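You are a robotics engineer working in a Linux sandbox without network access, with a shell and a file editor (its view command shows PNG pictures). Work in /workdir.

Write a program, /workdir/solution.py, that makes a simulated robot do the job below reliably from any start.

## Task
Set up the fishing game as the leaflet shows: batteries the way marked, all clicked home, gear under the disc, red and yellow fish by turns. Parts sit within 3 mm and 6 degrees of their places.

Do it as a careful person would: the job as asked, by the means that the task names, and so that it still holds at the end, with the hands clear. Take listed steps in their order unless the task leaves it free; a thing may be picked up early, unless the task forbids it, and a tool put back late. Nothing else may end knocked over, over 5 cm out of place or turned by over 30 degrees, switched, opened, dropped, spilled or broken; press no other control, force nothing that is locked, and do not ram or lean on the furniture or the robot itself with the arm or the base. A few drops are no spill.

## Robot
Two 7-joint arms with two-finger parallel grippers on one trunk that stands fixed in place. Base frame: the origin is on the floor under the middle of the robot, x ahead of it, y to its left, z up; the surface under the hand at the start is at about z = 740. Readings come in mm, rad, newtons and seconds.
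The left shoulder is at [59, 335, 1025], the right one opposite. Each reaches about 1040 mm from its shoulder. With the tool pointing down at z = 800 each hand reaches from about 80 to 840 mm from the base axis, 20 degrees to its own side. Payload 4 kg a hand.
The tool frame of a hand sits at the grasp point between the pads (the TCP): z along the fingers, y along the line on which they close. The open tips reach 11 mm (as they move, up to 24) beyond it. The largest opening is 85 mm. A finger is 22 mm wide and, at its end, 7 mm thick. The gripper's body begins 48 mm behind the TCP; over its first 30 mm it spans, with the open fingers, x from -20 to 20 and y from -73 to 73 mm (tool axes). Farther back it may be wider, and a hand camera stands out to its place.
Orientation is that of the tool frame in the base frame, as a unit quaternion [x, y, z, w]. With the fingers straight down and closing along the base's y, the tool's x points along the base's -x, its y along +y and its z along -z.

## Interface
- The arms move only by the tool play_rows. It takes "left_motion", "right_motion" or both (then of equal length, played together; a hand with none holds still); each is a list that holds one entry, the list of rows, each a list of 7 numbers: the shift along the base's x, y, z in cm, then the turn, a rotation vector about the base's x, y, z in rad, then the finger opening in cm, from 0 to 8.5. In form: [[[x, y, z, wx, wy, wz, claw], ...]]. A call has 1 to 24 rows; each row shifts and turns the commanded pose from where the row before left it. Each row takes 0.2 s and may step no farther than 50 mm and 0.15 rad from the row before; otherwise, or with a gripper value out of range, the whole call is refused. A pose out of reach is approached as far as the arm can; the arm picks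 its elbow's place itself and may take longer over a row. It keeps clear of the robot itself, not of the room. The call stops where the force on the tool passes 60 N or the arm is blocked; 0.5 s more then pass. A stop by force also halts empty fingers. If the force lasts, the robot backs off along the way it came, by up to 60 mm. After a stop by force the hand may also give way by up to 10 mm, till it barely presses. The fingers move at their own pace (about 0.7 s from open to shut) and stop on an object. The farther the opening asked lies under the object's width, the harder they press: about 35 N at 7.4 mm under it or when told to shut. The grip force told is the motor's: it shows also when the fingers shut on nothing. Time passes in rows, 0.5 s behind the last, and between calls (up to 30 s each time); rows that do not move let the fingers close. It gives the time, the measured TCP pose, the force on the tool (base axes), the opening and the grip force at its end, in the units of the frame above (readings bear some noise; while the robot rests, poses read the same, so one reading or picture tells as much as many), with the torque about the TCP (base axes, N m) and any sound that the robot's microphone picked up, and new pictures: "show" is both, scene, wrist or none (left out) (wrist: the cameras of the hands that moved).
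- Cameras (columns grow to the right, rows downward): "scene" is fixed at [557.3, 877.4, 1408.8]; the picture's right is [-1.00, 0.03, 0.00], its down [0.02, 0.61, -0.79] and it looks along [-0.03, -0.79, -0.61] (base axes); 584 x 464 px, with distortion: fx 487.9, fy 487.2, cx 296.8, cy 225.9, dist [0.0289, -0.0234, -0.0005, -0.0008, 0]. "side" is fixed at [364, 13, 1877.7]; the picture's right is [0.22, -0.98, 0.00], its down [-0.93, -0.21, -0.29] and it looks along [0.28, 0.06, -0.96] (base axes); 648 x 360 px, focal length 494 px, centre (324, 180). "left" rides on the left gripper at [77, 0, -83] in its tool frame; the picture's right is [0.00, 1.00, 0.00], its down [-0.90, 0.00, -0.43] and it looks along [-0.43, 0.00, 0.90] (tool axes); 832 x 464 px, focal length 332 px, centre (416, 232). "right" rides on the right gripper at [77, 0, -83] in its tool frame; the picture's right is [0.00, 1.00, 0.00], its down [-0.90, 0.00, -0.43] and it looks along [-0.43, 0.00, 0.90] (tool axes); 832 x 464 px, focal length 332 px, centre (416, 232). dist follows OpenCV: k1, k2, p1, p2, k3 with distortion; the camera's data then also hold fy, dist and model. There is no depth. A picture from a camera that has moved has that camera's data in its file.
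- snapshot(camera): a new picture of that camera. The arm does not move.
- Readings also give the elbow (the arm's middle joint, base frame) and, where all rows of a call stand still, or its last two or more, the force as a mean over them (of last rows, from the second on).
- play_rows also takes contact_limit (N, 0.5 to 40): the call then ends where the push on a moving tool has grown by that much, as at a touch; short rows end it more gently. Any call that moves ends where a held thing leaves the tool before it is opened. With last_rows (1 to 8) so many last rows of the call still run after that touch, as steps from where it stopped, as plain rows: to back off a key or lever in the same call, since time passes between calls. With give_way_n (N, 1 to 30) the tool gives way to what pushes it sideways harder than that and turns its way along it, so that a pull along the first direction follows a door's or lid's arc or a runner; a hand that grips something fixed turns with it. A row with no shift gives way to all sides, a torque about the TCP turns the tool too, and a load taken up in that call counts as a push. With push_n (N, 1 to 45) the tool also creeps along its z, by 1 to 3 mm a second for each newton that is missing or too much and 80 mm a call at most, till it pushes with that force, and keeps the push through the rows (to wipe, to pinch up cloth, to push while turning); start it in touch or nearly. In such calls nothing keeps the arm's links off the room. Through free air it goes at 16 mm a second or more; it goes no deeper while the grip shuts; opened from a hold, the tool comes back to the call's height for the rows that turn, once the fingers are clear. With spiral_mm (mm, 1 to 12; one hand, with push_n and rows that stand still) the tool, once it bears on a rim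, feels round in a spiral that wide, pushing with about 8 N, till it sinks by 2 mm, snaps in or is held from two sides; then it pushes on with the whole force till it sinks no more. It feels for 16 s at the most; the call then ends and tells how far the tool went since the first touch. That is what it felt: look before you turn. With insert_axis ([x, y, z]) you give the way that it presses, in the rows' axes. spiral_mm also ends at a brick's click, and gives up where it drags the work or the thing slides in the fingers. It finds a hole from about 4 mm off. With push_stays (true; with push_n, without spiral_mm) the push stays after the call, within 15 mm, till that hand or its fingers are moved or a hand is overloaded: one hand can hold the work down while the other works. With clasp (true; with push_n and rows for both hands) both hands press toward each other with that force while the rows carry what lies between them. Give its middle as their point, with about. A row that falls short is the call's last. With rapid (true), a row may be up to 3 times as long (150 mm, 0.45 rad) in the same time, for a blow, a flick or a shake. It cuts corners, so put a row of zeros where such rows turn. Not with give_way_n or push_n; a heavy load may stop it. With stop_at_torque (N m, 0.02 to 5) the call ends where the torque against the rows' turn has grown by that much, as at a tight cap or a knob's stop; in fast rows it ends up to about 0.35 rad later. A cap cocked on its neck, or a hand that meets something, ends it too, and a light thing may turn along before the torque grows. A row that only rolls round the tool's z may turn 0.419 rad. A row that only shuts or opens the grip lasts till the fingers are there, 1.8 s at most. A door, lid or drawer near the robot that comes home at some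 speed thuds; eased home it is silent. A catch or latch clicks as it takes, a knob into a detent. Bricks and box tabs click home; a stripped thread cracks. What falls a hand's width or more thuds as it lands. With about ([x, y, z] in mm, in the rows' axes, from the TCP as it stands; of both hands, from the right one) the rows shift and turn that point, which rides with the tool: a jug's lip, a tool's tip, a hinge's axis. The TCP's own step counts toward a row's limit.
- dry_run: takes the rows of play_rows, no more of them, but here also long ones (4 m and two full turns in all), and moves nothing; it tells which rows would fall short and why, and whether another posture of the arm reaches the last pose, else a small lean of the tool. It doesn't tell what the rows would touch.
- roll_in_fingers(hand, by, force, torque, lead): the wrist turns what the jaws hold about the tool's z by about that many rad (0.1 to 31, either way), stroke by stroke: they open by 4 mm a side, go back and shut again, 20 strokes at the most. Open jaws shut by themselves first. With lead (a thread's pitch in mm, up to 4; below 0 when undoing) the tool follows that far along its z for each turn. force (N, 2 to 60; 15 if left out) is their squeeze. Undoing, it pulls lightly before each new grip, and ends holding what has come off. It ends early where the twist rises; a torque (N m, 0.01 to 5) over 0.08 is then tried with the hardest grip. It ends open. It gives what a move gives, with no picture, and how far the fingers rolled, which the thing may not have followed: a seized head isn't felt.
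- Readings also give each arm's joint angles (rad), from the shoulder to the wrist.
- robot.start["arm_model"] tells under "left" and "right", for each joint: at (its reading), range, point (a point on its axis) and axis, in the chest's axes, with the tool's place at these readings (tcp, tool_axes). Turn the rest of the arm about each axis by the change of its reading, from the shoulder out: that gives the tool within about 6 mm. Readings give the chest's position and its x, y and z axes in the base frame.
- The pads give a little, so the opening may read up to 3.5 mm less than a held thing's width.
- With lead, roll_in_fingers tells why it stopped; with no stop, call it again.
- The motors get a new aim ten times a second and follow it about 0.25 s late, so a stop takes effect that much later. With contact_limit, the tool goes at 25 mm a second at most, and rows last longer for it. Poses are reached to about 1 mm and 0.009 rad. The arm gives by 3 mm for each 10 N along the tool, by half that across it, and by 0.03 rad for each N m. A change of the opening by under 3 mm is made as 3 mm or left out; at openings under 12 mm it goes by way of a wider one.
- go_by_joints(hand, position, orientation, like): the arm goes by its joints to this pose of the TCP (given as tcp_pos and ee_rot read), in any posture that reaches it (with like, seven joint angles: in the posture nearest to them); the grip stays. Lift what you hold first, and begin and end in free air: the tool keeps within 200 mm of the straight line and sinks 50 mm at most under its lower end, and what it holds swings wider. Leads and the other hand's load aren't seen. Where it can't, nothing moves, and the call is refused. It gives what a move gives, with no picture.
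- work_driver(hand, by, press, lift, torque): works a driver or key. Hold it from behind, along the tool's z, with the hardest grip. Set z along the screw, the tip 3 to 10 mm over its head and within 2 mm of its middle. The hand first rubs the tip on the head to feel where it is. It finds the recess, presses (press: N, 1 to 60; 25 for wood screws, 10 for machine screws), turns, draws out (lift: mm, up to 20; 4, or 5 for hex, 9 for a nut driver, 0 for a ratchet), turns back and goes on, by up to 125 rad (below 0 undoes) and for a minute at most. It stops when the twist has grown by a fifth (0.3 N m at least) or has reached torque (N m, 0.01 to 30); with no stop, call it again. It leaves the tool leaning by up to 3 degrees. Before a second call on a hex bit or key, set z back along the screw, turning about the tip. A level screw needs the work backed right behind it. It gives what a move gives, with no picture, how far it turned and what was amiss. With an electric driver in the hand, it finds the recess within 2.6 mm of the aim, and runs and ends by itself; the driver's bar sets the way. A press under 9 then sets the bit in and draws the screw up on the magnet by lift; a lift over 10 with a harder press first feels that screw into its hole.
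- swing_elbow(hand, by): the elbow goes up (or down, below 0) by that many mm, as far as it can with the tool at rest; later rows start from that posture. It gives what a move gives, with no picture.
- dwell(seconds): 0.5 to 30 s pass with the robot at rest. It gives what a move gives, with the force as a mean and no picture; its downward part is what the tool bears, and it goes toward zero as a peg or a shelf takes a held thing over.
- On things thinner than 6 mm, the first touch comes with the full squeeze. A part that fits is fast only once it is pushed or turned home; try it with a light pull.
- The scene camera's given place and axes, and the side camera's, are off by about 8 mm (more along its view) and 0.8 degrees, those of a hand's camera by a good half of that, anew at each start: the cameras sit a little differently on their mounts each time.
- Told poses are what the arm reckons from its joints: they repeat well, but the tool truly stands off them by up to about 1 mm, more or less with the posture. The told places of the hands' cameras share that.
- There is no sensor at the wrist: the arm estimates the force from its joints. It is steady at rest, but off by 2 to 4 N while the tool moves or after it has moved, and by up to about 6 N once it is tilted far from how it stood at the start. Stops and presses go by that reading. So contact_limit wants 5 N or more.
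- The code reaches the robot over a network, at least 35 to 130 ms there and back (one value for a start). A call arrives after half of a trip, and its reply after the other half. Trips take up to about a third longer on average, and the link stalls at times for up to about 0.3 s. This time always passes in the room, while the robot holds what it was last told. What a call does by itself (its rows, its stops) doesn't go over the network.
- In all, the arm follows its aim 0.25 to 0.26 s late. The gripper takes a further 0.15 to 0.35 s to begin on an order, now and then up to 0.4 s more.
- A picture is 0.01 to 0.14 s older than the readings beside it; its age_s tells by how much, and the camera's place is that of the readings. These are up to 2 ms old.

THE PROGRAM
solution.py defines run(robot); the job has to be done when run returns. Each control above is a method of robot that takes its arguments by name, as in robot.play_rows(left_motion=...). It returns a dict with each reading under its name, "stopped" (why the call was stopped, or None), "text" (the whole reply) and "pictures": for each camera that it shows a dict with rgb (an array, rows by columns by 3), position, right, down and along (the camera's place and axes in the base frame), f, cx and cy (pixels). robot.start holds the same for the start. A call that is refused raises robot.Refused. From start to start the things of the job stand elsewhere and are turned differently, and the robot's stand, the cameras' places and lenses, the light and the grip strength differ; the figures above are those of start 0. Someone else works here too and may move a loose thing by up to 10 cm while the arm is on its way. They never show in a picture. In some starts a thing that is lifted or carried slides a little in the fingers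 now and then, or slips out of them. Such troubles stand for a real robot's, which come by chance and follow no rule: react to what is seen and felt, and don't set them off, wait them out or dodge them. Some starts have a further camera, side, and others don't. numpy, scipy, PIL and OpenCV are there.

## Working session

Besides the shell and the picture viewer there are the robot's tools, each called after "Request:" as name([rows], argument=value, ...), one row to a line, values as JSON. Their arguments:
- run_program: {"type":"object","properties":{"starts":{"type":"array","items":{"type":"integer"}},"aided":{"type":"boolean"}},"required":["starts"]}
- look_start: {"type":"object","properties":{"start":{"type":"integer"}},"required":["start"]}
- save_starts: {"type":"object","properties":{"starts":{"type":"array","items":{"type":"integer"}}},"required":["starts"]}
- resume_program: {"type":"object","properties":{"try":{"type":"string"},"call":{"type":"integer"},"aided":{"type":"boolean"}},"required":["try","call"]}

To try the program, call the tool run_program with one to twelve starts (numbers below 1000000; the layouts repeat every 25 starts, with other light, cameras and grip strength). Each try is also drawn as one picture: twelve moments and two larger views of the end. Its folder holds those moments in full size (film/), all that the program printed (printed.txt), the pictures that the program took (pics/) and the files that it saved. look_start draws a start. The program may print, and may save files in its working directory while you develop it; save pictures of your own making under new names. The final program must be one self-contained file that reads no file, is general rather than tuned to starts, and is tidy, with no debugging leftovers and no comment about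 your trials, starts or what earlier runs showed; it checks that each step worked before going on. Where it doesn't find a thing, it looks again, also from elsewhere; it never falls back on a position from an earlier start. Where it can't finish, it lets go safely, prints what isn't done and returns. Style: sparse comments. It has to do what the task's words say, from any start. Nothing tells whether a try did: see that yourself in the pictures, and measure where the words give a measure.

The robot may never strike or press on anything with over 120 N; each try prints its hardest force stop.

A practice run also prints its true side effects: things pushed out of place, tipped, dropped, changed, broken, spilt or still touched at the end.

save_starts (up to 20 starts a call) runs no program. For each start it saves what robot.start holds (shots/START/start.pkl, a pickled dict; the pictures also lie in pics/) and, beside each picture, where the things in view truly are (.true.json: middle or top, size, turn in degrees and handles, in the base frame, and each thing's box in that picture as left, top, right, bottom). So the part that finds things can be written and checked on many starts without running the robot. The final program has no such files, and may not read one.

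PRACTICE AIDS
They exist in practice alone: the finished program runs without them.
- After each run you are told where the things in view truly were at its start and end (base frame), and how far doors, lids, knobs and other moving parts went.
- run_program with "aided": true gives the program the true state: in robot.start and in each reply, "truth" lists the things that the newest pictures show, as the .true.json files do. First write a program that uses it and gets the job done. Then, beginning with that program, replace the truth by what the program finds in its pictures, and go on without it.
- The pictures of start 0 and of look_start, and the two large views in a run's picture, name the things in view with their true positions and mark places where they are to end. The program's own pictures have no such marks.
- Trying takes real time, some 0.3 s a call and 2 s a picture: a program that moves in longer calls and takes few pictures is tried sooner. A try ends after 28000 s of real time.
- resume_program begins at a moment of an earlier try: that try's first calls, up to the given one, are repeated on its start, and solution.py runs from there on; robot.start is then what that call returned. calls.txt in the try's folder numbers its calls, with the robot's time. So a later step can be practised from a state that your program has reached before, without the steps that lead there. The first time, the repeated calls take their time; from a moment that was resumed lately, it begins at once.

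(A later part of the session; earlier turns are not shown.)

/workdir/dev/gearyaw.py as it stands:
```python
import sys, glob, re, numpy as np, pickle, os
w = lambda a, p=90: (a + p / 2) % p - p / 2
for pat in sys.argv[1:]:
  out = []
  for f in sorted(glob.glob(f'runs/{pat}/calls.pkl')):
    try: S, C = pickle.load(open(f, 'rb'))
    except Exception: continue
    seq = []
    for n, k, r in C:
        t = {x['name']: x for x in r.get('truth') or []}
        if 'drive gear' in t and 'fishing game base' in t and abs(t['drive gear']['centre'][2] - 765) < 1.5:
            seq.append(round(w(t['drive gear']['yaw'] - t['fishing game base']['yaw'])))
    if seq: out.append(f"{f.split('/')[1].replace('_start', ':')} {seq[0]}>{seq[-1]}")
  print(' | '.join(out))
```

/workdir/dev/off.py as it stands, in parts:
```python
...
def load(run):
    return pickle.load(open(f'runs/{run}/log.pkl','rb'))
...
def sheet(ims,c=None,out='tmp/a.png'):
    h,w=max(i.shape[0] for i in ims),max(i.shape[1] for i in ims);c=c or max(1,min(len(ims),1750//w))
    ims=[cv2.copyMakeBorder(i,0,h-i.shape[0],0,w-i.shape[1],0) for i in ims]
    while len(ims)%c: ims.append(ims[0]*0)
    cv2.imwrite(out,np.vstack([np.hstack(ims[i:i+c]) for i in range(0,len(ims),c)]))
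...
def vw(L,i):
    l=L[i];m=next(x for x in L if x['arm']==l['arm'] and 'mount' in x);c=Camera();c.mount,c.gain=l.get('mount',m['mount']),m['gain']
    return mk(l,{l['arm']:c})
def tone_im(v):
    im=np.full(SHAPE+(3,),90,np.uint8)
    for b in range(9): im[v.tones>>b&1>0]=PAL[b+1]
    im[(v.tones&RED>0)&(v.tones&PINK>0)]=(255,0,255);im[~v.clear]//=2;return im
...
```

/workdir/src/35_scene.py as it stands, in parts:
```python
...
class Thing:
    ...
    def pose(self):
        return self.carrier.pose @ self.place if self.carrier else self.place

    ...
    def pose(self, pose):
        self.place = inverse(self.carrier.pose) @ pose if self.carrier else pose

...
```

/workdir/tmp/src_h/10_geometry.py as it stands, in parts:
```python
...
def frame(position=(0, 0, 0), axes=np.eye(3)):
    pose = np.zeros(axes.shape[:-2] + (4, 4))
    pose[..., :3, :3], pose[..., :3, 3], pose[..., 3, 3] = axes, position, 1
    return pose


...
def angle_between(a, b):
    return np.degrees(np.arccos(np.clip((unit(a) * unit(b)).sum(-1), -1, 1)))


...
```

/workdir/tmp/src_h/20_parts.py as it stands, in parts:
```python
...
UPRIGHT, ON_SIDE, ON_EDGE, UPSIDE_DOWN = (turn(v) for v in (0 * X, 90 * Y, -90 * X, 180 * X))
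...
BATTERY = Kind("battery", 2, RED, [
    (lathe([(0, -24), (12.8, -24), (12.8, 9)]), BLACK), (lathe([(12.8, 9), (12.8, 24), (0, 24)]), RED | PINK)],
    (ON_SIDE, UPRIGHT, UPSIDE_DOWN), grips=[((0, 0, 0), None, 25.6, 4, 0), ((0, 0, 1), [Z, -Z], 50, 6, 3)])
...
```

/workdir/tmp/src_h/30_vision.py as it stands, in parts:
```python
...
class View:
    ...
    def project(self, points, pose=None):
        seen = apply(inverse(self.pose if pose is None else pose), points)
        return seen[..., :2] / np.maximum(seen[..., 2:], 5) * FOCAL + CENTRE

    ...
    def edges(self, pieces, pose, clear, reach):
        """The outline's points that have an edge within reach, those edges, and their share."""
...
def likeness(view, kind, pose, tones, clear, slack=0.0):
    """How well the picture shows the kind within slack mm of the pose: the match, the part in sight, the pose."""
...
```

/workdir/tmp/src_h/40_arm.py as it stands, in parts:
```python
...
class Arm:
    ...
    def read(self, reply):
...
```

Request:
run_program(starts=[701,702,705,708,711,713,717,719,721,722], aided=true)

```text
start 701: the program ran to its end; ended at 1235 s after 563 calls; force stops 0; side effects: none; picture: runs/031_start701/film.png
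truly, at the start (base frame, mm): fishing game base middle [425.0, -30.0, 776.0], turned 4.0 degrees; drive gear middle [779.0, -278.0, 745.0], turned 59.0 degrees; pond disc middle [498.0, 216.0, 760.0], turned -18.0 degrees; red toy fish middle [727.0, 116.0, 760.0], turned 31.0 degrees; yellow toy fish middle [723.0, 201.0, 760.0], turned -73.0 degrees; red toy fish middle [799.0, 157.0, 760.0], turned -180.0 degrees; yellow toy fish middle [592.0, 365.0, 760.0], turned 138.0 degrees; red toy fish middle [564.0, 455.0, 760.0], turned 88.0 degrees; yellow toy fish middle [696.0, 297.0, 760.0], turned -164.0 degrees; toy fishing rod middle [579.0, -242.0, 820.0], turned -124.0 degrees; toy fishing rod middle [548.0, -289.0, 820.0], turned -124.0 degrees; round battery middle [714.0, -66.0, 753.0], turned -11.0 degrees; round battery middle [775.0, -172.0, 753.0], turned -87.0 degrees; battery cover middle [854.0, -406.0, 758.0], turned 171.0 degrees; hub cap middle [589.0, -391.0, 749.0], turned -54.0 degrees; parts holder middle [520.0, -237.0, 760.0], turned -124.0 degrees
truly, at the end (base frame, mm): fishing game base middle [425.0, -30.0, 776.0], turned 4.0 degrees; drive gear middle [441.0, -29.0, 765.0], turned 93.0 degrees; pond disc middle [383.0, -33.0, 783.0], turned 5.0 degrees; red toy fish middle [360.0, -83.0, 795.0], turned 5.0 degrees; yellow toy fish middle [414.0, -78.0, 795.0], turned 10.0 degrees; red toy fish middle [352.0, 10.0, 795.0], turned 5.0 degrees; yellow toy fish middle [330.0, -38.0, 795.0], turned 11.0 degrees; red toy fish middle [437.0, -28.0, 795.0], turned 7.0 degrees; yellow toy fish middle [405.0, 15.0, 795.0], turned 4.0 degrees; toy fishing rod middle [524.0, 38.0, 830.0], turned 4.0 degrees; toy fishing rod middle [534.0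, -89.0, 830.0], turned 20.0 degrees; round battery middle [513.0, -9.0, 773.0], turned 4.0 degrees; round battery middle [516.0, -39.0, 773.0], turned 5.0 degrees; battery cover middle [514.0, -24.0, 786.0], turned -176.0 degrees; hub cap middle [383.0, -33.0, 814.0], turned -29.0 degrees; parts holder middle [520.0, -237.0, 760.0], turned -124.0 degrees
Trying again: the battery has slipped out of the fingers.
Trying again: the cover has slipped out of the fingers.
The gear does not sit in its place.
Trying again: the red fish has slipped out of the fingers.
Trying again: the yellow fish has slipped out of the fingers.
The yellow fish does not sit in its place.
Trying again: the rod has slipped out of the fingers.

start 702: the program ran to its end; ended at 1054 s after 453 calls; force stops 0; side effects: none; picture: runs/031_start702/film.png
truly, at the start (base frame, mm): fishing game base middle [528.0, -94.0, 776.0], turned -90.0 degrees; drive gear middle [699.0, -411.0, 745.0], turned 161.0 degrees; pond disc middle [574.0, 152.0, 760.0], turned 88.0 degrees; red toy fish middle [782.0, -180.0, 760.0], turned -39.0 degrees; yellow toy fish middle [829.0, 141.0, 760.0], turned -78.0 degrees; red toy fish middle [722.0, 60.0, 760.0], turned -51.0 degrees; yellow toy fish middle [483.0, 266.0, 760.0], turned 7.0 degrees; red toy fish middle [575.0, 350.0, 760.0], turned -119.0 degrees; yellow toy fish middle [747.0, 140.0, 760.0], turned -58.0 degrees; toy fishing rod middle [682.0, -274.0, 820.0], turned -89.0 degrees; toy fishing rod middle [684.0, -330.0, 820.0], turned -89.0 degrees; round battery middle [629.0, -461.0, 753.0], turned 162.0 degrees; round battery middle [692.0, -199.0, 753.0], turned 60.0 degrees; battery cover middle [342.0,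 -304.0, 758.0], turned -89.0 degrees; hub cap middle [484.0, -320.0, 749.0], turned -177.0 degrees; parts holder middle [631.0, -303.0, 760.0], turned -89.0 degrees
truly, at the end (base frame, mm): fishing game base middle [528.0, -93.0, 776.0], turned -90.0 degrees; drive gear middle [528.0, -109.0, 765.0], turned 177.0 degrees; pond disc middle [528.0, -51.0, 783.0], turned 90.0 degrees; red toy fish middle [481.0, -25.0, 795.0], turned -85.0 degrees; yellow toy fish middle [482.0, -78.0, 795.0], turned -97.0 degrees; red toy fish middle [575.0, -24.0, 795.0], turned -89.0 degrees; yellow toy fish middle [575.0, -79.0, 795.0], turned -88.0 degrees; red toy fish middle [528.0, -104.0, 795.0], turned 27.0 degrees; yellow toy fish middle [528.0, 2.0, 795.0], turned -91.0 degrees; toy fishing rod middle [461.0, -198.0, 830.0], turned -90.0 degrees; toy fishing rod middle [589.0, -198.0, 830.0], turned -83.0 degrees; round battery middle [543.0, -183.0, 773.0], turned -90.0 degrees; round battery middle [513.0, -183.0, 773.0], turned -91.0 degrees; battery cover middle [528.0, -183.0, 786.0], turned -90.0 degrees; hub cap middle [528.0, -51.0, 814.0], turned 173.0 degrees; parts holder middle [632.0, -304.0, 760.0], turned -88.0 degrees
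Trying again: the battery has slipped out of the fingers.
Trying again: the cover has slipped out of the fingers.
The cover does not sit in its place.
Trying again: the fingers did not close on the cover.
The gear does not sit in its place.
Trying again: the rod has slipped out of the fingers.

start 705: the program ran to its end; ended at 1537 s after 647 calls; force stops 0; side effects: none; picture: runs/031_start705/film.png
truly, at the start (base frame, mm): fishing game base middle [622.0, -79.0, 776.0], turned -87.0 degrees; drive gear middle [455.0, -88.0, 745.0], turned 43.0 degrees; pond disc middle [499.0, 209.0, 760.0], turned -71.0 degrees; red toy fish middle [765.0, 113.0, 760.0], turned -147.0 degrees; yellow toy fish middle [714.0, 163.0, 760.0], turned -83.0 degrees; red toy fish middle [673.0, 216.0, 760.0], turned -82.0 degrees; yellow toy fish middle [516.0, 400.0, 760.0], turned -16.0 degrees; red toy fish middle [608.0, 363.0, 760.0], turned -99.0 degrees; yellow toy fish middle [765.0, 310.0, 760.0], turned 174.0 degrees; toy fishing rod middle [671.0, -267.0, 820.0], turned -90.0 degrees; toy fishing rod middle [672.0, -323.0, 820.0], turned -90.0 degrees; round battery middle [460.0, -27.0, 753.0], turned -95.0 degrees; round battery middle [784.0, -320.0, 753.0], turned 26.0 degrees; battery cover middle [553.0, -410.0, 758.0], turned 123.0 degrees; hub cap middle [749.0, -486.0, 749.0], turned 6.0 degrees
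truly, at the end (base frame, mm): fishing game base middle [622.0, -79.0, 776.0], turned -87.0 degrees; drive gear middle [623.0, -94.0, 765.0], turned 4.0 degrees; pond disc middle [620.0, -37.0, 783.0], turned -87.0 degrees; red toy fish middle [665.0, -7.0, 795.0], turned -90.0 degrees; yellow toy fish middle [668.0, -62.0, 795.0], turned -77.0 degrees; red toy fish middle [572.0, -12.0, 795.0], turned -86.0 degrees; yellow toy fish middle [575.0, -65.0, 795.0], turned -53.0 degrees; red toy fish middle [624.0, -91.0, 795.0], turned -82.0 degrees; yellow toy fish middle [617.0, 18.0, 795.0], turned -87.0 degrees; toy fishing rod middle [690.0, -180.0, 830.0], turned -75.0 degrees; toy fishing rod middle [562.0, -185.0, 830.0], turned -109.0 degrees; round battery middle [642.0, -168.0, 773.0], turned -87.0 degrees; round battery middle [612.0, -169.0, 773.0], turned -88.0 degrees; battery cover middle [627.0, -168.0, 786.0], turned 93.0 degrees; hub cap middle [620.0, -37.0, 814.0], turned 2.0 degrees; parts holder middle [620.0, -296.0, 760.0], turned -90.0 degrees
Trying again: the battery has slipped out of the fingers.
Trying again: the battery has slipped out of the fingers.
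Trying again: no hand can take the battery.
Trying again: the gear has slipped out of the fingers.
Trying again: the disc is not between the fingers.
Trying again: the red fish has slipped out of the fingers.
Trying again: the red fish has slipped out of the fingers.
Trying again: the yellow fish has slipped out of the fingers.
Trying again: the rod has slipped out of the fingers.
Trying again: the rod has slipped out of the fingers.

start 708: the program ran to its end; ended at 1128 s after 511 calls; force stops 0; side effects: none; picture: runs/031_start708/film.png
truly, at the start (base frame, mm): fishing game base middle [451.0, -150.0, 776.0], turned -1.0 degrees; drive gear middle [699.0, -354.0, 745.0], turned -152.0 degrees; pond disc middle [507.0, 83.0, 760.0], turned -146.0 degrees; red toy fish middle [722.0, -57.0, 760.0], turned -4.0 degrees; yellow toy fish middle [726.0, 140.0, 760.0], turned -174.0 degrees; red toy fish middle [708.0, 15.0, 760.0], turned -129.0 degrees; yellow toy fish middle [519.0, 279.0, 760.0], turned 26.0 degrees; red toy fish middle [647.0, 313.0, 760.0], turned 11.0 degrees; yellow toy fish middle [704.0, 217.0, 760.0], turned -52.0 degrees; toy fishing rod middle [528.0, -320.0, 820.0], turned -80.0 degrees; toy fishing rod middle [538.0, -375.0, 820.0], turned -80.0 degrees; round battery middle [650.0, -266.0, 753.0], turned -56.0 degrees; round battery middle [675.0, -192.0, 753.0], turned 135.0 degrees; battery cover middle [458.0, -555.0, 758.0], turned 76.0 degrees; hub cap middle [662.0, -550.0, 749.0], turned 111.0 degrees; parts holder middle [482.0, -357.0, 760.0], turned -80.0 degrees
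truly, at the end (base frame, mm): fishing game base middle [451.0, -150.0, 776.0], turned -1.0 degrees; drive gear middle [467.0, -150.0, 765.0], turned 179.0 degrees; pond disc middle [409.0, -149.0, 783.0], turned -120.0 degrees; red toy fish middle [462.0, -151.0, 795.0], turned -3.0 degrees; yellow toy fish middle [435.0, -196.0, 795.0], turned 0.0 degrees; red toy fish middle [382.0, -103.0, 795.0], turned 6.0 degrees; yellow toy fish middle [436.0, -104.0, 795.0], turned 2.0 degrees; red toy fish middle [382.0, -196.0, 795.0], turned 1.0 degrees; yellow toy fish middle [355.0, -149.0, 795.0], turned 2.0 degrees; toy fishing rod middle [556.0, -217.0, 830.0], turned 35.0 degrees; toy fishing rod middle [555.0, -89.0, 830.0], turned -10.0 degrees; round battery middle [541.0, -136.0, 773.0], turned 0.0 degrees; round battery middle [541.0, -166.0, 773.0], turned 0.0 degrees; battery cover middle [541.0, -151.0, 786.0], turned 179.0 degrees; hub cap middle [409.0, -150.0, 814.0], turned 111.0 degrees; parts holder middle [483.0, -357.0, 760.0], turned -80.0 degrees
Trying again: the cover has slipped out of the fingers.
The gear does not sit in its place.
Trying again: the red fish has slipped out of the fingers.
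Trying again: the red fish does not go in.

start 711: the program ran to its end; ended at 1196 s after 533 calls; force stops 0; side effects: none; picture: runs/031_start711/film.png
truly, at the start (base frame, mm): fishing game base middle [594.0, -54.0, 776.0], turned 18.0 degrees; drive gear middle [500.0, -327.0, 745.0], turned 139.0 degrees; pond disc middle [539.0, 192.0, 760.0], turned -89.0 degrees; red toy fish middle [700.0, 119.0, 760.0], turned 143.0 degrees; yellow toy fish middle [688.0, 223.0, 760.0], turned 108.0 degrees; red toy fish middle [676.0, 335.0, 760.0], turned 44.0 degrees; yellow toy fish middle [479.0, 321.0, 760.0], turned 152.0 degrees; red toy fish middle [602.0, 384.0, 760.0], turned -68.0 degrees; yellow toy fish middle [750.0, 339.0, 760.0], turned -99.0 degrees; toy fishing rod middle [669.0, -244.0, 820.0], turned -91.0 degrees; toy fishing rod middle [668.0, -300.0, 820.0], turned -91.0 degrees; round battery middle [442.0, -243.0, 753.0], turned -172.0 degrees; round battery middle [708.0, -363.0, 753.0], turned -106.0 degrees; battery cover middle [530.0, -418.0, 758.0], turned 71.0 degrees; hub cap middle [646.0, -429.0, 749.0], turned 30.0 degrees; parts holder middle [617.0, -271.0, 760.0], turned -91.0 degrees
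truly, at the end (base frame, mm): fishing game base middle [594.0, -54.0, 776.0], turned 18.0 degrees; pond disc middle [554.0, -67.0, 783.0], turned -101.0 degrees; red toy fish middle [544.0, -121.0, 795.0], turned 21.0 degrees; yellow toy fish middle [564.0, -15.0, 795.0], turned 20.0 degrees; red toy fish middle [604.0, -50.0, 795.0], turned 18.0 degrees; yellow toy fish middle [596.0, -103.0, 795.0], turned 21.0 degrees; red toy fish middle [513.0, -32.0, 795.0], turned 18.0 degrees; yellow toy fish middle [503.0, -85.0, 795.0], turned 19.0 degrees; toy fishing rod middle [714.0, -84.0, 830.0], turned 38.0 degrees; toy fishing rod middle [673.0, 37.0, 830.0], turned 26.0 degrees; round battery middle [684.0, -40.0, 773.0], turned 19.0 degrees; round battery middle [675.0, -12.0, 773.0], turned 18.0 degrees; battery cover middle [679.0, -26.0, 786.0], turned 18.0 degrees; hub cap middle [554.0, -68.0, 814.0], turned 62.0 degrees; parts holder middle [617.0, -271.0, 760.0], turned -91.0 degrees
Trying again: the battery has slipped out of the fingers.
Trying again: the gear has slipped out of the fingers.
The gear does not sit in its place.
The gear does not sit in its place.
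Trying again: the hub cap has slipped out of the fingers.
Trying again: the yellow fish has slipped out of the fingers.
Trying again: the rod has slipped out of the fingers.

start 713: the program ran to its end; ended at 1013 s after 445 calls; force stops 0; side effects: none; picture: runs/031_start713/film.png
truly, at the start (base frame, mm): fishing game base middle [545.0, -176.0, 776.0], turned -16.0 degrees; drive gear middle [660.0, -478.0, 745.0], turned -106.0 degrees; pond disc middle [451.0, 100.0, 760.0], turned 151.0 degrees; red toy fish middle [755.0, -46.0, 760.0], turned 93.0 degrees; yellow toy fish middle [682.0, 103.0, 760.0], turned -97.0 degrees; red toy fish middle [716.0, 184.0, 760.0], turned -45.0 degrees; yellow toy fish middle [467.0, 253.0, 760.0], turned -98.0 degrees; red toy fish middle [518.0, 274.0, 760.0], turned -135.0 degrees; yellow toy fish middle [598.0, 215.0, 760.0], turned -100.0 degrees; toy fishing rod middle [646.0, -357.0, 820.0], turned -90.0 degrees; toy fishing rod middle [646.0, -413.0, 820.0], turned -90.0 degrees; round battery middle [429.0, -371.0, 753.0], turned -48.0 degrees; round battery middle [812.0, -339.0, 753.0], turned -131.0 degrees; battery cover middle [717.0, -368.0, 758.0], turned 175.0 degrees; hub cap middle [450.0, -490.0, 749.0], turned 175.0 degrees; parts holder middle [595.0, -385.0, 760.0], turned -90.0 degrees
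truly, at the end (base frame, mm): fishing game base middle [545.0, -176.0, 776.0], turned -16.0 degrees; drive gear middle [561.0, -180.0, 765.0], turned 74.0 degrees; pond disc middle [505.0, -164.0, 783.0], turned 164.0 degrees; red toy fish middle [466.0, -201.0, 795.0], turned -13.0 degrees; yellow toy fish middle [453.0, -150.0, 795.0], turned -5.0 degrees; red toy fish middle [557.0, -179.0, 795.0], turned -17.0 degrees; yellow toy fish middle [544.0, -126.0, 795.0], turned -15.0 degrees; red toy fish middle [492.0, -112.0, 795.0], turned -91.0 degrees; yellow toy fish middle [518.0, -216.0, 795.0], turned -14.0 degrees; toy fishing rod middle [662.0, -145.0, 830.0], turned -31.0 degrees; toy fishing rod middle [627.0, -269.0, 830.0], turned -11.0 degrees; round battery middle [636.0, -186.0, 773.0], turned -16.0 degrees; round battery middle [628.0, -215.0, 773.0], turned -16.0 degrees; battery cover middle [632.0, -200.0, 786.0], turned 164.0 degrees; hub cap middle [505.0, -164.0, 814.0], turned 177.0 degrees; parts holder middle [595.0, -385.0, 760.0], turned -90.0 degrees
Trying again: the gear has slipped out of the fingers.
The gear does not sit in its place.
Trying again: the red fish has slipped out of the fingers.
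The red fish does not sit in its place.
Trying again: the red fish has slipped out of the fingers.
Trying again: the yellow fish has slipped out of the fingers.

start 717: the program ran to its end; ended at 1093 s after 476 calls; force stops 0; side effects: none; picture: runs/031_start717/film.png
truly, at the start (base frame, mm): fishing game base middle [449.0, 16.0, 776.0], turned 0.0 degrees; drive gear middle [696.0, -240.0, 745.0], turned -114.0 degrees; pond disc middle [563.0, 234.0, 760.0], turned -177.0 degrees; red toy fish middle [745.0, 82.0, 760.0], turned 77.0 degrees; yellow toy fish middle [756.0, 151.0, 760.0], turned 26.0 degrees; red toy fish middle [749.0, 239.0, 760.0], turned -116.0 degrees; yellow toy fish middle [581.0, 451.0, 760.0], turned -9.0 degrees; red toy fish middle [529.0, 419.0, 760.0], turned -134.0 degrees; yellow toy fish middle [739.0, 309.0, 760.0], turned -51.0 degrees; toy fishing rod middle [622.0, -311.0, 820.0], turned -113.0 degrees; toy fishing rod middle [601.0, -363.0, 820.0], turned -113.0 degrees; round battery middle [627.0, -114.0, 753.0], turned -176.0 degrees; round battery middle [670.0, 57.0, 753.0], turned -111.0 degrees; battery cover middle [379.0, -361.0, 758.0], turned -66.0 degrees; hub cap middle [706.0, -350.0, 749.0], turned 85.0 degrees; parts holder middle [564.0, -317.0, 760.0], turned -113.0 degrees
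truly, at the end (base frame, mm): fishing game base middle [449.0, 14.0, 776.0], turned -1.0 degrees; drive gear middle [465.0, 14.0, 765.0], turned 178.0 degrees; pond disc middle [407.0, 15.0, 783.0], turned 179.0 degrees; red toy fish middle [379.0, -32.0, 795.0], turned -1.0 degrees; yellow toy fish middle [354.0, 16.0, 795.0], turned 1.0 degrees; red toy fish middle [380.0, 62.0, 795.0], turned -2.0 degrees; yellow toy fish middle [435.0, 61.0, 795.0], turned -3.0 degrees; red toy fish middle [460.0, 14.0, 795.0], turned 6.0 degrees; yellow toy fish middle [432.0, -32.0, 795.0], turned -4.0 degrees; toy fishing rod middle [553.0, 74.0, 830.0], turned -15.0 degrees; toy fishing rod middle [551.0, -54.0, 830.0], turned 6.0 degrees; round battery middle [538.0, -3.0, 773.0], turned -1.0 degrees; battery cover middle [539.0, 12.0, 786.0], turned -1.0 degrees; hub cap middle [407.0, 15.0, 814.0], turned 135.0 degrees; parts holder middle [564.0, -317.0, 760.0], turned -113.0 degrees; machine lid middle [555.0, 865.0, 756.0], turned -90.0 degrees
Trying again: the battery has slipped out of the fingers.
Trying again: the battery cannot be lined up as it is held.
The gear does not sit in its place.
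Trying again: the yellow fish has slipped out of the fingers.
Trying again: the yellow fish has slipped out of the fingers.

start 719: the program ran to its end; ended at 1107 s after 478 calls; force stops 0; side effects: none; picture: runs/031_start719/film.png
truly, at the start (base frame, mm): fishing game base middle [524.0, -93.0, 776.0], turned 166.0 degrees; drive gear middle [393.0, -321.0, 745.0], turned 169.0 degrees; pond disc middle [538.0, 178.0, 760.0], turned -84.0 degrees; red toy fish middle [717.0, -77.0, 760.0], turned -125.0 degrees; yellow toy fish middle [727.0, 112.0, 760.0], turned -67.0 degrees; red toy fish middle [725.0, 180.0, 760.0], turned 108.0 degrees; yellow toy fish middle [568.0, 303.0, 760.0], turned 2.0 degrees; red toy fish middle [742.0, 232.0, 760.0], turned -174.0 degrees; yellow toy fish middle [653.0, 330.0, 760.0], turned -39.0 degrees; toy fishing rod middle [760.0, -266.0, 820.0], turned -88.0 degrees; toy fishing rod middle [763.0, -322.0, 820.0], turned -88.0 degrees; round battery middle [422.0, -264.0, 753.0], turned 146.0 degrees; round battery middle [716.0, -463.0, 753.0], turned 141.0 degrees; battery cover middle [605.0, -493.0, 758.0], turned 34.0 degrees; hub cap middle [774.0, -533.0, 749.0], turned 123.0 degrees; parts holder middle [710.0, -296.0, 760.0], turned -88.0 degrees
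truly, at the end (base frame, mm): fishing game base middle [524.0, -93.0, 776.0], turned 166.0 degrees; drive gear middle [509.0, -89.0, 765.0], turned 166.0 degrees; pond disc middle [564.0, -104.0, 783.0], turned -74.0 degrees; red toy fish middle [603.0, -65.0, 795.0], turned 168.0 degrees; yellow toy fish middle [616.0, -118.0, 795.0], turned 162.0 degrees; red toy fish middle [512.0, -90.0, 795.0], turned 163.0 degrees; yellow toy fish middle [550.0, -52.0, 795.0], turned 168.0 degrees; red toy fish middle [579.0, -156.0, 795.0], turned 159.0 degrees; yellow toy fish middle [526.0, -143.0, 795.0], turned 166.0 degrees; toy fishing rod middle [408.0, -126.0, 830.0], turned 154.0 degrees; toy fishing rod middle [441.0, -3.0, 830.0], turned 141.0 degrees; round battery middle [440.0, -56.0, 773.0], turned 166.0 degrees; round battery middle [433.0, -85.0, 773.0], turned 166.0 degrees; battery cover middle [437.0, -70.0, 786.0], turned -14.0 degrees; hub cap middle [564.0, -103.0, 814.0], turned 173.0 degrees; machine lid middle [555.0, 815.0, 756.0], turned -90.0 degrees
Trying again: the battery has slipped out of the fingers.
The gear does not sit in its place.
Trying again: the disc is not between the fingers.
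Trying again: the yellow fish has slipped out of the fingers.
Trying again: the rod has slipped out of the fingers.

start 721: the program ran to its end; ended at 1829 s after 755 calls; force stops 0; side effects: none; picture: runs/031_start721/film.png
truly, at the start (base frame, mm): fishing game base middle [581.0, -135.0, 776.0], turned 3.0 degrees; drive gear middle [403.0, -374.0, 745.0], turned -83.0 degrees; pond disc middle [565.0, 137.0, 760.0], turned -131.0 degrees; red toy fish middle [792.0, 127.0, 760.0], turned 94.0 degrees; yellow toy fish middle [772.0, 69.0, 760.0], turned -106.0 degrees; red toy fish middle [897.0, 138.0, 760.0], turned 109.0 degrees; yellow toy fish middle [407.0, 228.0, 760.0], turned -62.0 degrees; red toy fish middle [452.0, 290.0, 760.0], turned -176.0 degrees; yellow toy fish middle [651.0, 331.0, 760.0], turned 131.0 degrees; toy fishing rod middle [590.0, -274.0, 820.0], turned -92.0 degrees; toy fishing rod middle [588.0, -330.0, 820.0], turned -92.0 degrees; round battery middle [691.0, -383.0, 753.0], turned 70.0 degrees; round battery middle [668.0, -309.0, 753.0], turned 84.0 degrees; battery cover middle [545.0, -575.0, 758.0], turned 70.0 degrees; hub cap middle [564.0, -434.0, 749.0], turned -115.0 degrees; parts holder middle [538.0, -300.0, 760.0], turned -92.0 degrees
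truly, at the end (base frame, mm): fishing game base middle [581.0, -135.0, 776.0], turned 3.0 degrees; pond disc middle [539.0, -137.0, 783.0], turned -116.0 degrees; red toy fish middle [509.0, -93.0, 795.0], turned 7.0 degrees; yellow toy fish middle [485.0, -140.0, 795.0], turned 0.0 degrees; red toy fish middle [514.0, -186.0, 795.0], turned -3.0 degrees; yellow toy fish middle [570.0, -182.0, 795.0], turned 4.0 degrees; red toy fish middle [592.0, -134.0, 795.0], turned 6.0 degrees; yellow toy fish middle [563.0, -89.0, 795.0], turned 7.0 degrees; toy fishing rod middle [682.0, -69.0, 830.0], turned 11.0 degrees; toy fishing rod middle [687.0, -196.0, 830.0], turned -12.0 degrees; round battery middle [670.0, -116.0, 773.0], turned 3.0 degrees; round battery middle [526.0, 30.0, 764.0], turned -66.0 degrees; battery cover middle [671.0, -131.0, 786.0], turned 3.0 degrees; hub cap middle [539.0, -137.0, 814.0], turned -121.0 degrees; parts holder middle [537.0, -301.0, 760.0], turned -92.0 degrees; machine lid middle [555.0, 815.0, 756.0], turned -90.0 degrees
Trying again: the battery has slipped out of the fingers.
Trying again: the disc is not between the fingers.
Trying again: the disc has slipped out of the fingers.
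Trying again: the yellow fish has slipped out of the fingers.
Trying again: the yellow fish has slipped out of the fingers.
The yellow fish does not sit in its place.
Trying again: the rod has slipped out of the fingers.
Trying again: the rod has slipped out of the fingers.
Trying again: the fingers met something above the rod.
Trying again: the fingers met something above the rod.
Trying again: the fingers met something above the rod.
Trying again: the fingers met something above the rod.
Stopped: gave up. Not fitted: battery.

start 722: the program ran to its end; ended at 2774 s after 1282 calls; force stops 0; side effects: none; picture: runs/031_start722/film.png
truly, at the start (base frame, mm): fishing game base middle [575.0, -18.0, 776.0], turned 174.0 degrees; drive gear middle [443.0, -262.0, 745.0], turned 92.0 degrees; pond disc middle [480.0, 206.0, 760.0], turned -11.0 degrees; red toy fish middle [729.0, 129.0, 760.0], turned -154.0 degrees; yellow toy fish middle [707.0, 228.0, 760.0], turned 133.0 degrees; red toy fish middle [746.0, 302.0, 760.0], turned -119.0 degrees; yellow toy fish middle [468.0, 419.0, 760.0], turned 152.0 degrees; red toy fish middle [605.0, 391.0, 760.0], turned 141.0 degrees; yellow toy fish middle [675.0, 300.0, 760.0], turned 94.0 degrees; toy fishing rod middle [664.0, -199.0, 820.0], turned -85.0 degrees; toy fishing rod middle [669.0, -255.0, 820.0], turned -85.0 degrees; round battery middle [767.0, -261.0, 753.0], turned 85.0 degrees; round battery middle [436.0, -152.0, 753.0], turned 54.0 degrees; battery cover middle [665.0, -428.0, 758.0], turned -136.0 degrees; hub cap middle [844.0, -353.0, 749.0], turned -133.0 degrees
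truly, at the end (base frame, mm): fishing game base middle [576.0, -19.0, 776.0], turned 174.0 degrees; drive gear middle [560.0, -17.0, 765.0], turned -96.0 degrees; pond disc middle [439.0, 207.0, 760.0], turned 8.0 degrees; red toy fish middle [729.0, 129.0, 760.0], turned -154.0 degrees; yellow toy fish middle [707.0, 228.0, 760.0], turned 133.0 degrees; red toy fish middle [746.0, 302.0, 760.0], turned -119.0 degrees; yellow toy fish middle [468.0, 419.0, 760.0], turned 152.0 degrees; red toy fish middle [605.0, 391.0, 760.0], turned 141.0 degrees; yellow toy fish middle [675.0, 300.0, 760.0], turned 94.0 degrees; toy fishing rod middle [664.0, -199.0, 820.0], turned -85.0 degrees; toy fishing rod middle [669.0, -255.0, 820.0], turned -85.0 degrees; round battery middle [664.0, -55.0, 785.0], turned -69.0 degrees; round battery middle [485.0, -24.0, 773.0], turned 173.0 degrees; battery cover middle [487.0, -9.0, 786.0], turned 174.0 degrees; hub cap middle [844.0, -353.0, 749.0], turned -133.0 degrees; parts holder middle [615.0, -232.0, 760.0], turned -85.0 degrees
Trying again: the battery has slipped out of the fingers.
Trying again: the battery has slipped out of the fingers.
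Trying again: the cover has slipped out of the fingers.
Trying again: the gear has slipped out of the fingers.
The gear does not sit in its place.
Trying again: the disc does not go in.
Trying again: the disc does not go in.
Trying again: the disc does not go in.
Trying again: the disc does not go in.
Trying again: the disc does not go in.
Trying again: the disc does not go in.
Trying again: the disc does not go in.
Trying again: the disc does not go in.
Trying again: the disc does not go in.
Trying again: the disc does not go in.
Trying again: the disc does not go in.
Trying again: the disc does not go in.
Trying again: the disc does not go in.
Trying again: the disc does not go in.
Trying again: the disc does not go in.
Trying again: the disc does not go in.
Stopped: the disc could not be fitted. Not fitted: battery, disc, hub cap, red fish, red fish, red fish, yellow fish, yellow fish, yellow fish, rod, rod.
```

```bash
cd /workdir && export OMP_NUM_THREADS=1; grep -h TEETH runs/031*/out.txt | awk '{printf "%s %s | ", $5, $6}'; echo; python3 dev/gearyaw.py '031*'; for r in 721 722; do echo == $r; sed -n '/INJECT battery/,/GAVE UP/p' runs/031_start$r/out.txt | grep -v 'held\|in_place\|lined\|plan\|took' | cut -c1-170 | head -32; done
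```

```text
False 5.9 | True 0.9 | False 6.9 | True 2.6 | True 0.1 | False 6.7 | True 0.6 | False 7.5 | True 3.1 | False 7.4 | True 0.0 | False 7.4 | True 1.4 | False 7.4 | True 0.5 | True 4.1 | False 7.5 | True 0.5 | 
031:701 -6>-1 | 031:702 -8>-3 | 031:705 0>1 | 031:708 7>0 | 031:711 -2>3 | 031:713 8>0 | 031:717 -7>-1 | 031:719 -9>0 | 031:721 4>3 | 031:722 -8>0
== 721
149s p21 c67 INJECT battery
154s p21 c69 TROUBLE in line_up the battery has slipped out of the fingers [ 671.6 -250.4  851.3] yaw -126 tilt 6 w 16.8
159s p22 c71    scene +battery[ 653. -283.  764.]t180
178s p25 c77   HUNT battery [ 669. -250.  832.] (7s)
280s p39 c111   HUNT battery [ 720 -140] (0s)
308s p42 c121   HUNT battery [ 720 -430] (0s)
334s p45 c131   HUNT battery [ 420 -140] (0s)
356s p48 c139   HUNT battery [ 420 -430] (0s)
380s p51 c147   HUNT battery [720 140] (0s)
412s p54 c160   HUNT battery [420 140] (0s)
433s p57 c168   HUNT battery [720 430] (0s)
457s p60 c178   HUNT battery [420 430] (0s)
457s p60 c178 TROUBLE GAVE UP no battery is to be seen
== 722
109s p13 c47 INJECT battery
114s p13 c49 TROUBLE in line_up the battery has slipped out of the fingers [ 445.  -122.6  840.6] yaw -98 tilt 0 w 16.4
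118s p14 c51    scene +battery[ 440. -139.  753.]t90
138s p17 c58   HUNT battery [ 445. -122.  821.] (0s) [0.9 1. ] askew False [ 440.  -138.1  752.8] yaw 63 tilt 90 TRUE d[-0.  -0.1 -0.2] yaw 63.0 tilt 108
174s p24 c75  put battery short -0.2 TRUE d[ 0.2 -0.9 -0.5] yaw 173.0 tilt 108
186s p26 c79    TEXT heard: snap
189s p27 c81  press True short -0.3 TRUE d[ 0.3 -0.9 -0.5] yaw 173.0 tilt 112
189s p27 c81 DONE battery cpu 9
208s p31 c90 INJECT battery
214s p31 c92 TROUBLE in line_up the battery has slipped out of the fingers [617.6 -45.5 863.5] yaw 144 tilt 0 w 16.4
240s p35 c102   HUNT battery [618. -46. 843.] (0s)
341s p49 c138   HUNT battery [ 720 -140] (0s)
361s p52 c145   HUNT battery [720 140] (0s)
392s p55 c157   HUNT battery [ 420 -140] (0s)
423s p58 c170   HUNT battery [420 140] (0s)
455s p61 c182   HUNT battery [ 720 -430] (0s)
479s p64 c192   HUNT battery [ 420 -430] (0s)
511s p67 c203   HUNT battery [720 430] (0s)
531s p70 c210   HUNT battery [420 430] (0s)
531s p70 c210 TROUBLE GAVE UP no battery is to be seen
```

```bash
cd /workdir && export OMP_NUM_THREADS=1; cat > tmp/v.py <<'E'
exec(open('dev/off.py').read())
ims = []
for run, idx in (('031_start721', (22, 23, 24, 25)), ('031_start722', (32, 33, 34, 35))):
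    L = load(run); a = []; b = []
    for i in idx:
        v = vw(L, i); t = [x for x in L[i]['truth'] if x['name'] == 'round battery' and abs(x['centre'][2] - 773) > 1]
        print(run, i, [(x['centre'], x['yaw'], x['tilt']) for x in t])
        p = np.array(t[0]['centre']) if t else p
        c = tuple(map(float, v.project(p)))
        for o, im in ((a, v.raw[..., ::-1].copy()), (b, tone_im(v))): o.append(cv2.resize(cv2.getRectSubPix(im, (140, 140), c), (240, 240), interpolation=cv2.INTER_CUBIC))
    ims += a + b
    last = None
    for i, l in enumerate(L):
        t = [x['centre'] for x in l['truth'] if x['name'] == 'round battery' and abs(x['centre'][2] - 773) > 1]
        if i > idx[0] and t and t != last: print('   ', i, t); last = t
sheet(ims, 4)
E
python3 tmp/v.py
```

```text
031_start721 22 [([653.0, -285.0, 763.0], 90.0, 89)]
031_start721 23 [([654.0, -282.0, 763.0], 82.0, 89)]
031_start721 24 [([654.0, -280.0, 763.0], 79.0, 90)]
031_start721 25 [([654.0, -276.0, 763.0], -100.0, 90)]
    23 [[654.0, -282.0, 763.0]]
    24 [[654.0, -280.0, 763.0]]
    25 [[654.0, -276.0, 763.0]]
    26 [[656.0, -268.0, 763.0]]
    27 [[656.0, -266.0, 763.0]]
    28 [[657.0, -261.0, 763.0]]
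    29 [[657.0, -258.0, 763.0]]
    30 [[658.0, -257.0, 763.0]]
    31 [[658.0, -252.0, 763.0]]
    32 [[659.0, -248.0, 763.0]]
    33 [[659.0, -247.0, 763.0]]
    34 [[661.0, -238.0, 765.0]]
    219 [[659.0, -238.0, 765.0]]
    220 [[658.0, -238.0, 764.0]]
    226 [[659.0, -238.0, 765.0]]
    234 [[658.0, -238.0, 764.0]]
    240 [[659.0, -238.0, 765.0]]
    241 [[658.0, -238.0, 764.0]]
    250 [[659.0, -238.0, 765.0]]
    251 [[528.0, 29.0, 857.0]]
    252 [[528.0, 30.0, 778.0]]
    253 [[526.0, 30.0, 764.0]]
031_start722 32 [([658.0, -49.0, 784.0], -16.0, 96)]
031_start722 33 [([658.0, -49.0, 784.0], -16.0, 96)]
031_start722 34 [([658.0, -49.0, 784.0], -16.0, 96)]
031_start722 35 [([658.0, -49.0, 784.0], -16.0, 96)]
    33 [[658.0, -49.0, 784.0]]
    122 [[658.0, -50.0, 784.0]]
    171 [[658.0, -51.0, 784.0]]
    183 [[659.0, -51.0, 784.0]]
    184 [[663.0, -49.0, 785.0]]
    186 [[659.0, -51.0, 784.0]]
    188 [[660.0, -51.0, 784.0]]
    209 [[660.0, -52.0, 784.0]]
    226 [[661.0, -53.0, 785.0]]
    227 [[661.0, -54.0, 785.0]]
    228 [[659.0, -55.0, 784.0]]
    231 [[660.0, -55.0, 784.0]]
    253 [[664.0, -53.0, 785.0]]
    259 [[660.0, -55.0, 784.0]]
    273 [[664.0, -53.0, 785.0]]
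    282 [[661.0, -55.0, 784.0]]
    359 [[665.0, -53.0, 785.0]]
    360 [[661.0, -55.0, 784.0]]
    361 [[663.0, -54.0, 785.0]]
    362 [[661.0, -55.0, 784.0]]
    381 [[663.0, -54.0, 785.0]]
    383 [[665.0, -54.0, 785.0]]
    386 [[661.0, -55.0, 784.0]]
    393 [[662.0, -55.0, 784.0]]
    398 [[665.0, -54.0, 785.0]]
    409 [[666.0, -54.0, 785.0]]
    414 [[662.0, -55.0, 784.0]]
    416 [[662.0, -56.0, 784.0]]
    417 [[662.0, -55.0, 784.0]]
    424 [[662.0, -56.0, 784.0]]
    425 [[664.0, -54.0, 785.0]]
    435 [[662.0, -55.0, 784.0]]
    460 [[664.0, -54.0, 785.0]]
    462 [[666.0, -54.0, 785.0]]
    463 [[662.0, -56.0, 784.0]]
    465 [[664.0, -55.0, 785.0]]
```

View /workdir/tmp/a.png

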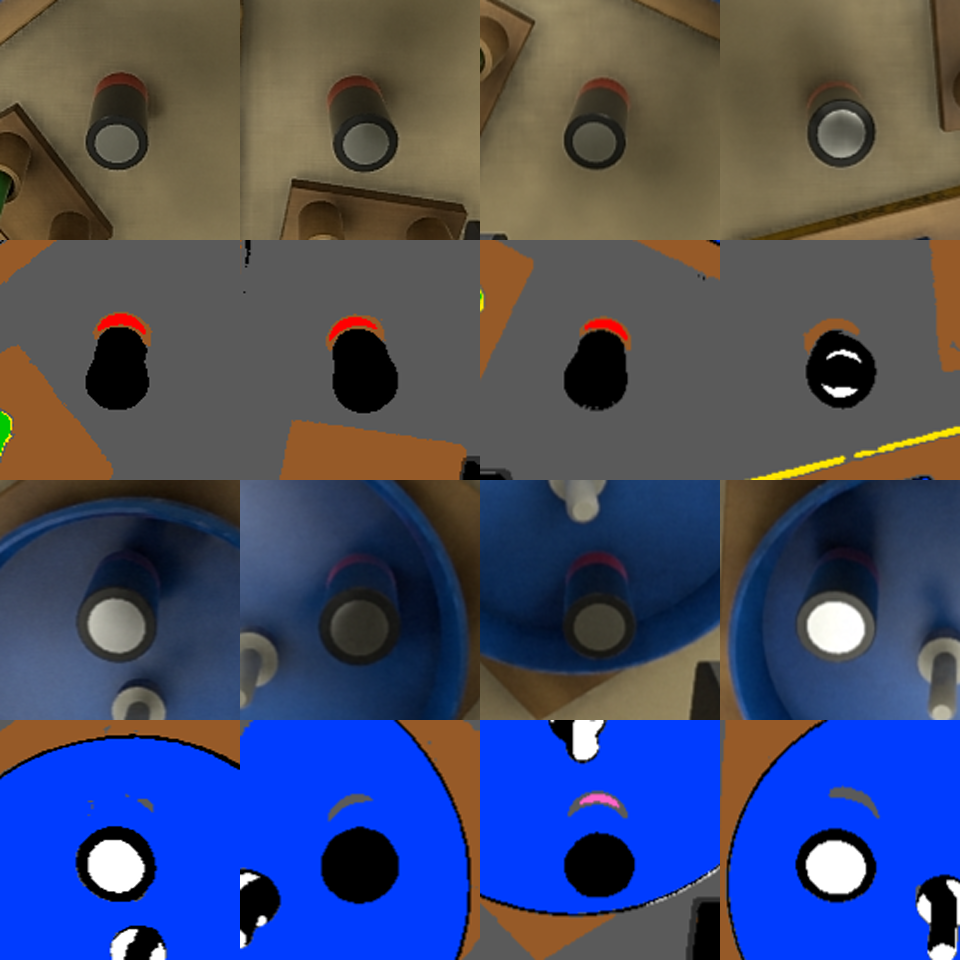

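```bash
cd /workdir && export OMP_NUM_THREADS=1; cat > tmp/v2.py <<'E'
exec(open('dev/off.py').read())
ims = []
for run, idx in (('031_start721', range(22, 61)), ('031_start722', range(32, 71))):
    L = load(run); a = []; b = []; out = []
    for i in idx:
        v = vw(L, i); t = [x for x in L[i]['truth'] if x['name'] == 'round battery' and abs(x['centre'][2] - 773) > 1]
        if not t: continue
        p = np.array(t[0]['centre']); P = frame(p, UPSIDE_DOWN)
        ang = angle_between(v.pose[:3, 3] - p, Z)
        m, s, Q = likeness(v, BATTERY, P, v.tones, v.clear, 2)
        if s < 0.8: continue
        out.append(f"{i}:{ang:.0f}deg m{m:.2f} e{v.edges(BATTERY.pieces, P, v.clear, 3)[3]:.2f}")
        if ang > 28 and len(a) < 8:
            c = tuple(map(float, v.project(p)))
            for o, im in ((a, v.raw[..., ::-1].copy()), (b, tone_im(v))): o.append(cv2.resize(cv2.getRectSubPix(im, (110, 110), c), (165, 165), interpolation=cv2.INTER_CUBIC))
    print(*out, sep=' | ')
    ims += a + [a[0] * 0] * (8 - len(a)) + b + [a[0] * 0] * (8 - len(a))
sheet(ims, 8)
E
python3 tmp/v2.py; cat dev/rehunt.py
```

```text
22:27deg m0.85 e0.92 | 23:23deg m0.88 e0.94 | 24:22deg m0.87 e0.94 | 25:11deg m0.75 e0.75 | 26:17deg m0.48 e0.81 | 27:15deg m0.77 e0.80 | 28:11deg m0.44 e0.79 | 29:31deg m0.81 e0.90 | 30:36deg m0.57 e0.81 | 37:25deg m0.28 e0.55 | 38:28deg m0.61 e0.47 | 39:45deg m0.52 e0.58 | 40:44deg m0.56 e0.73 | 50:61deg m0.53 e0.54
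32:13deg m0.35 e0.30 | 33:12deg m0.68 e0.39 | 34:29deg m0.55 e0.57 | 35:22deg m0.27 e0.34 | 36:9deg m0.73 e0.56 | 37:21deg m0.56 e0.60 | 38:16deg m0.27 e0.40 | 39:27deg m0.23 e0.42 | 43:56deg m0.26 e0.22 | 47:25deg m0.26 e0.47 | 48:28deg m0.23 e0.42 | 49:9deg m0.39 e0.35 | 50:47deg m0.48 e0.33 | 54:55deg m0.39 e0.59 | 55:55deg m0.37 e0.49 | 58:60deg m0.35 e0.36
# replays every hunt of some runs offline, forcing the search in space
exec(open('dev/off.py').read())
import re
def pp(T): return f"{T[:3, 3].round()} t{angle_between(T[:3, 2], Z):.0f}"
for run in sorted(g[5:] for a in sys.argv[1:] for g in glob.glob(f'runs/{a}')):
    L=load(run)
    for x in open(f'runs/{run}/out.txt'):
        m=re.search(r'p(\d+) c\d+\s+HUNT ([a-z ]+) \[(.*?)\]',x)
        if not m: continue
        i=int(m[1]);kind=BYNAME[m[2]];place=np.array(m[3].split(),float)
        if __import__('os').environ.get('P') and str(i) not in __import__('os').environ['P'].split(','): continue
        if 'base' not in dict(L[i]['things']): continue
        sc=scene_of(L[i]);sc.base.doubted=False;views=[vw(L,j) for j in (i-2,i-1,i)]
        old=[apply(P,kind.middle) for n,P in L[i-4].get('things',L[i-5].get('things',[])) if n==kind.name]
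        sc.things=[t for t in sc.things if t.kind is not kind or any(norm(t.middle-o)<8 for o in old)];known=sc.things[:]
        t=time.time();sc.hunt(kind,place,views,known)
        T=[t for j in (i,i-1,i-2) for t in L[j]['truth'] if NAMES.get(t['name']) is kind];o=[]
        for th in sc.of(kind):
            if th not in known: q=min(T,key=lambda t:norm(t['centre']-th.middle));o+=[th.match,th.askew,pp(th.pose),'d',(th.middle-q['centre']).round(1),'true tilt',q['tilt']]
        print(run[4:],i,kind.name,f'{time.time()-t:.0f}s',*o,flush=True)
```

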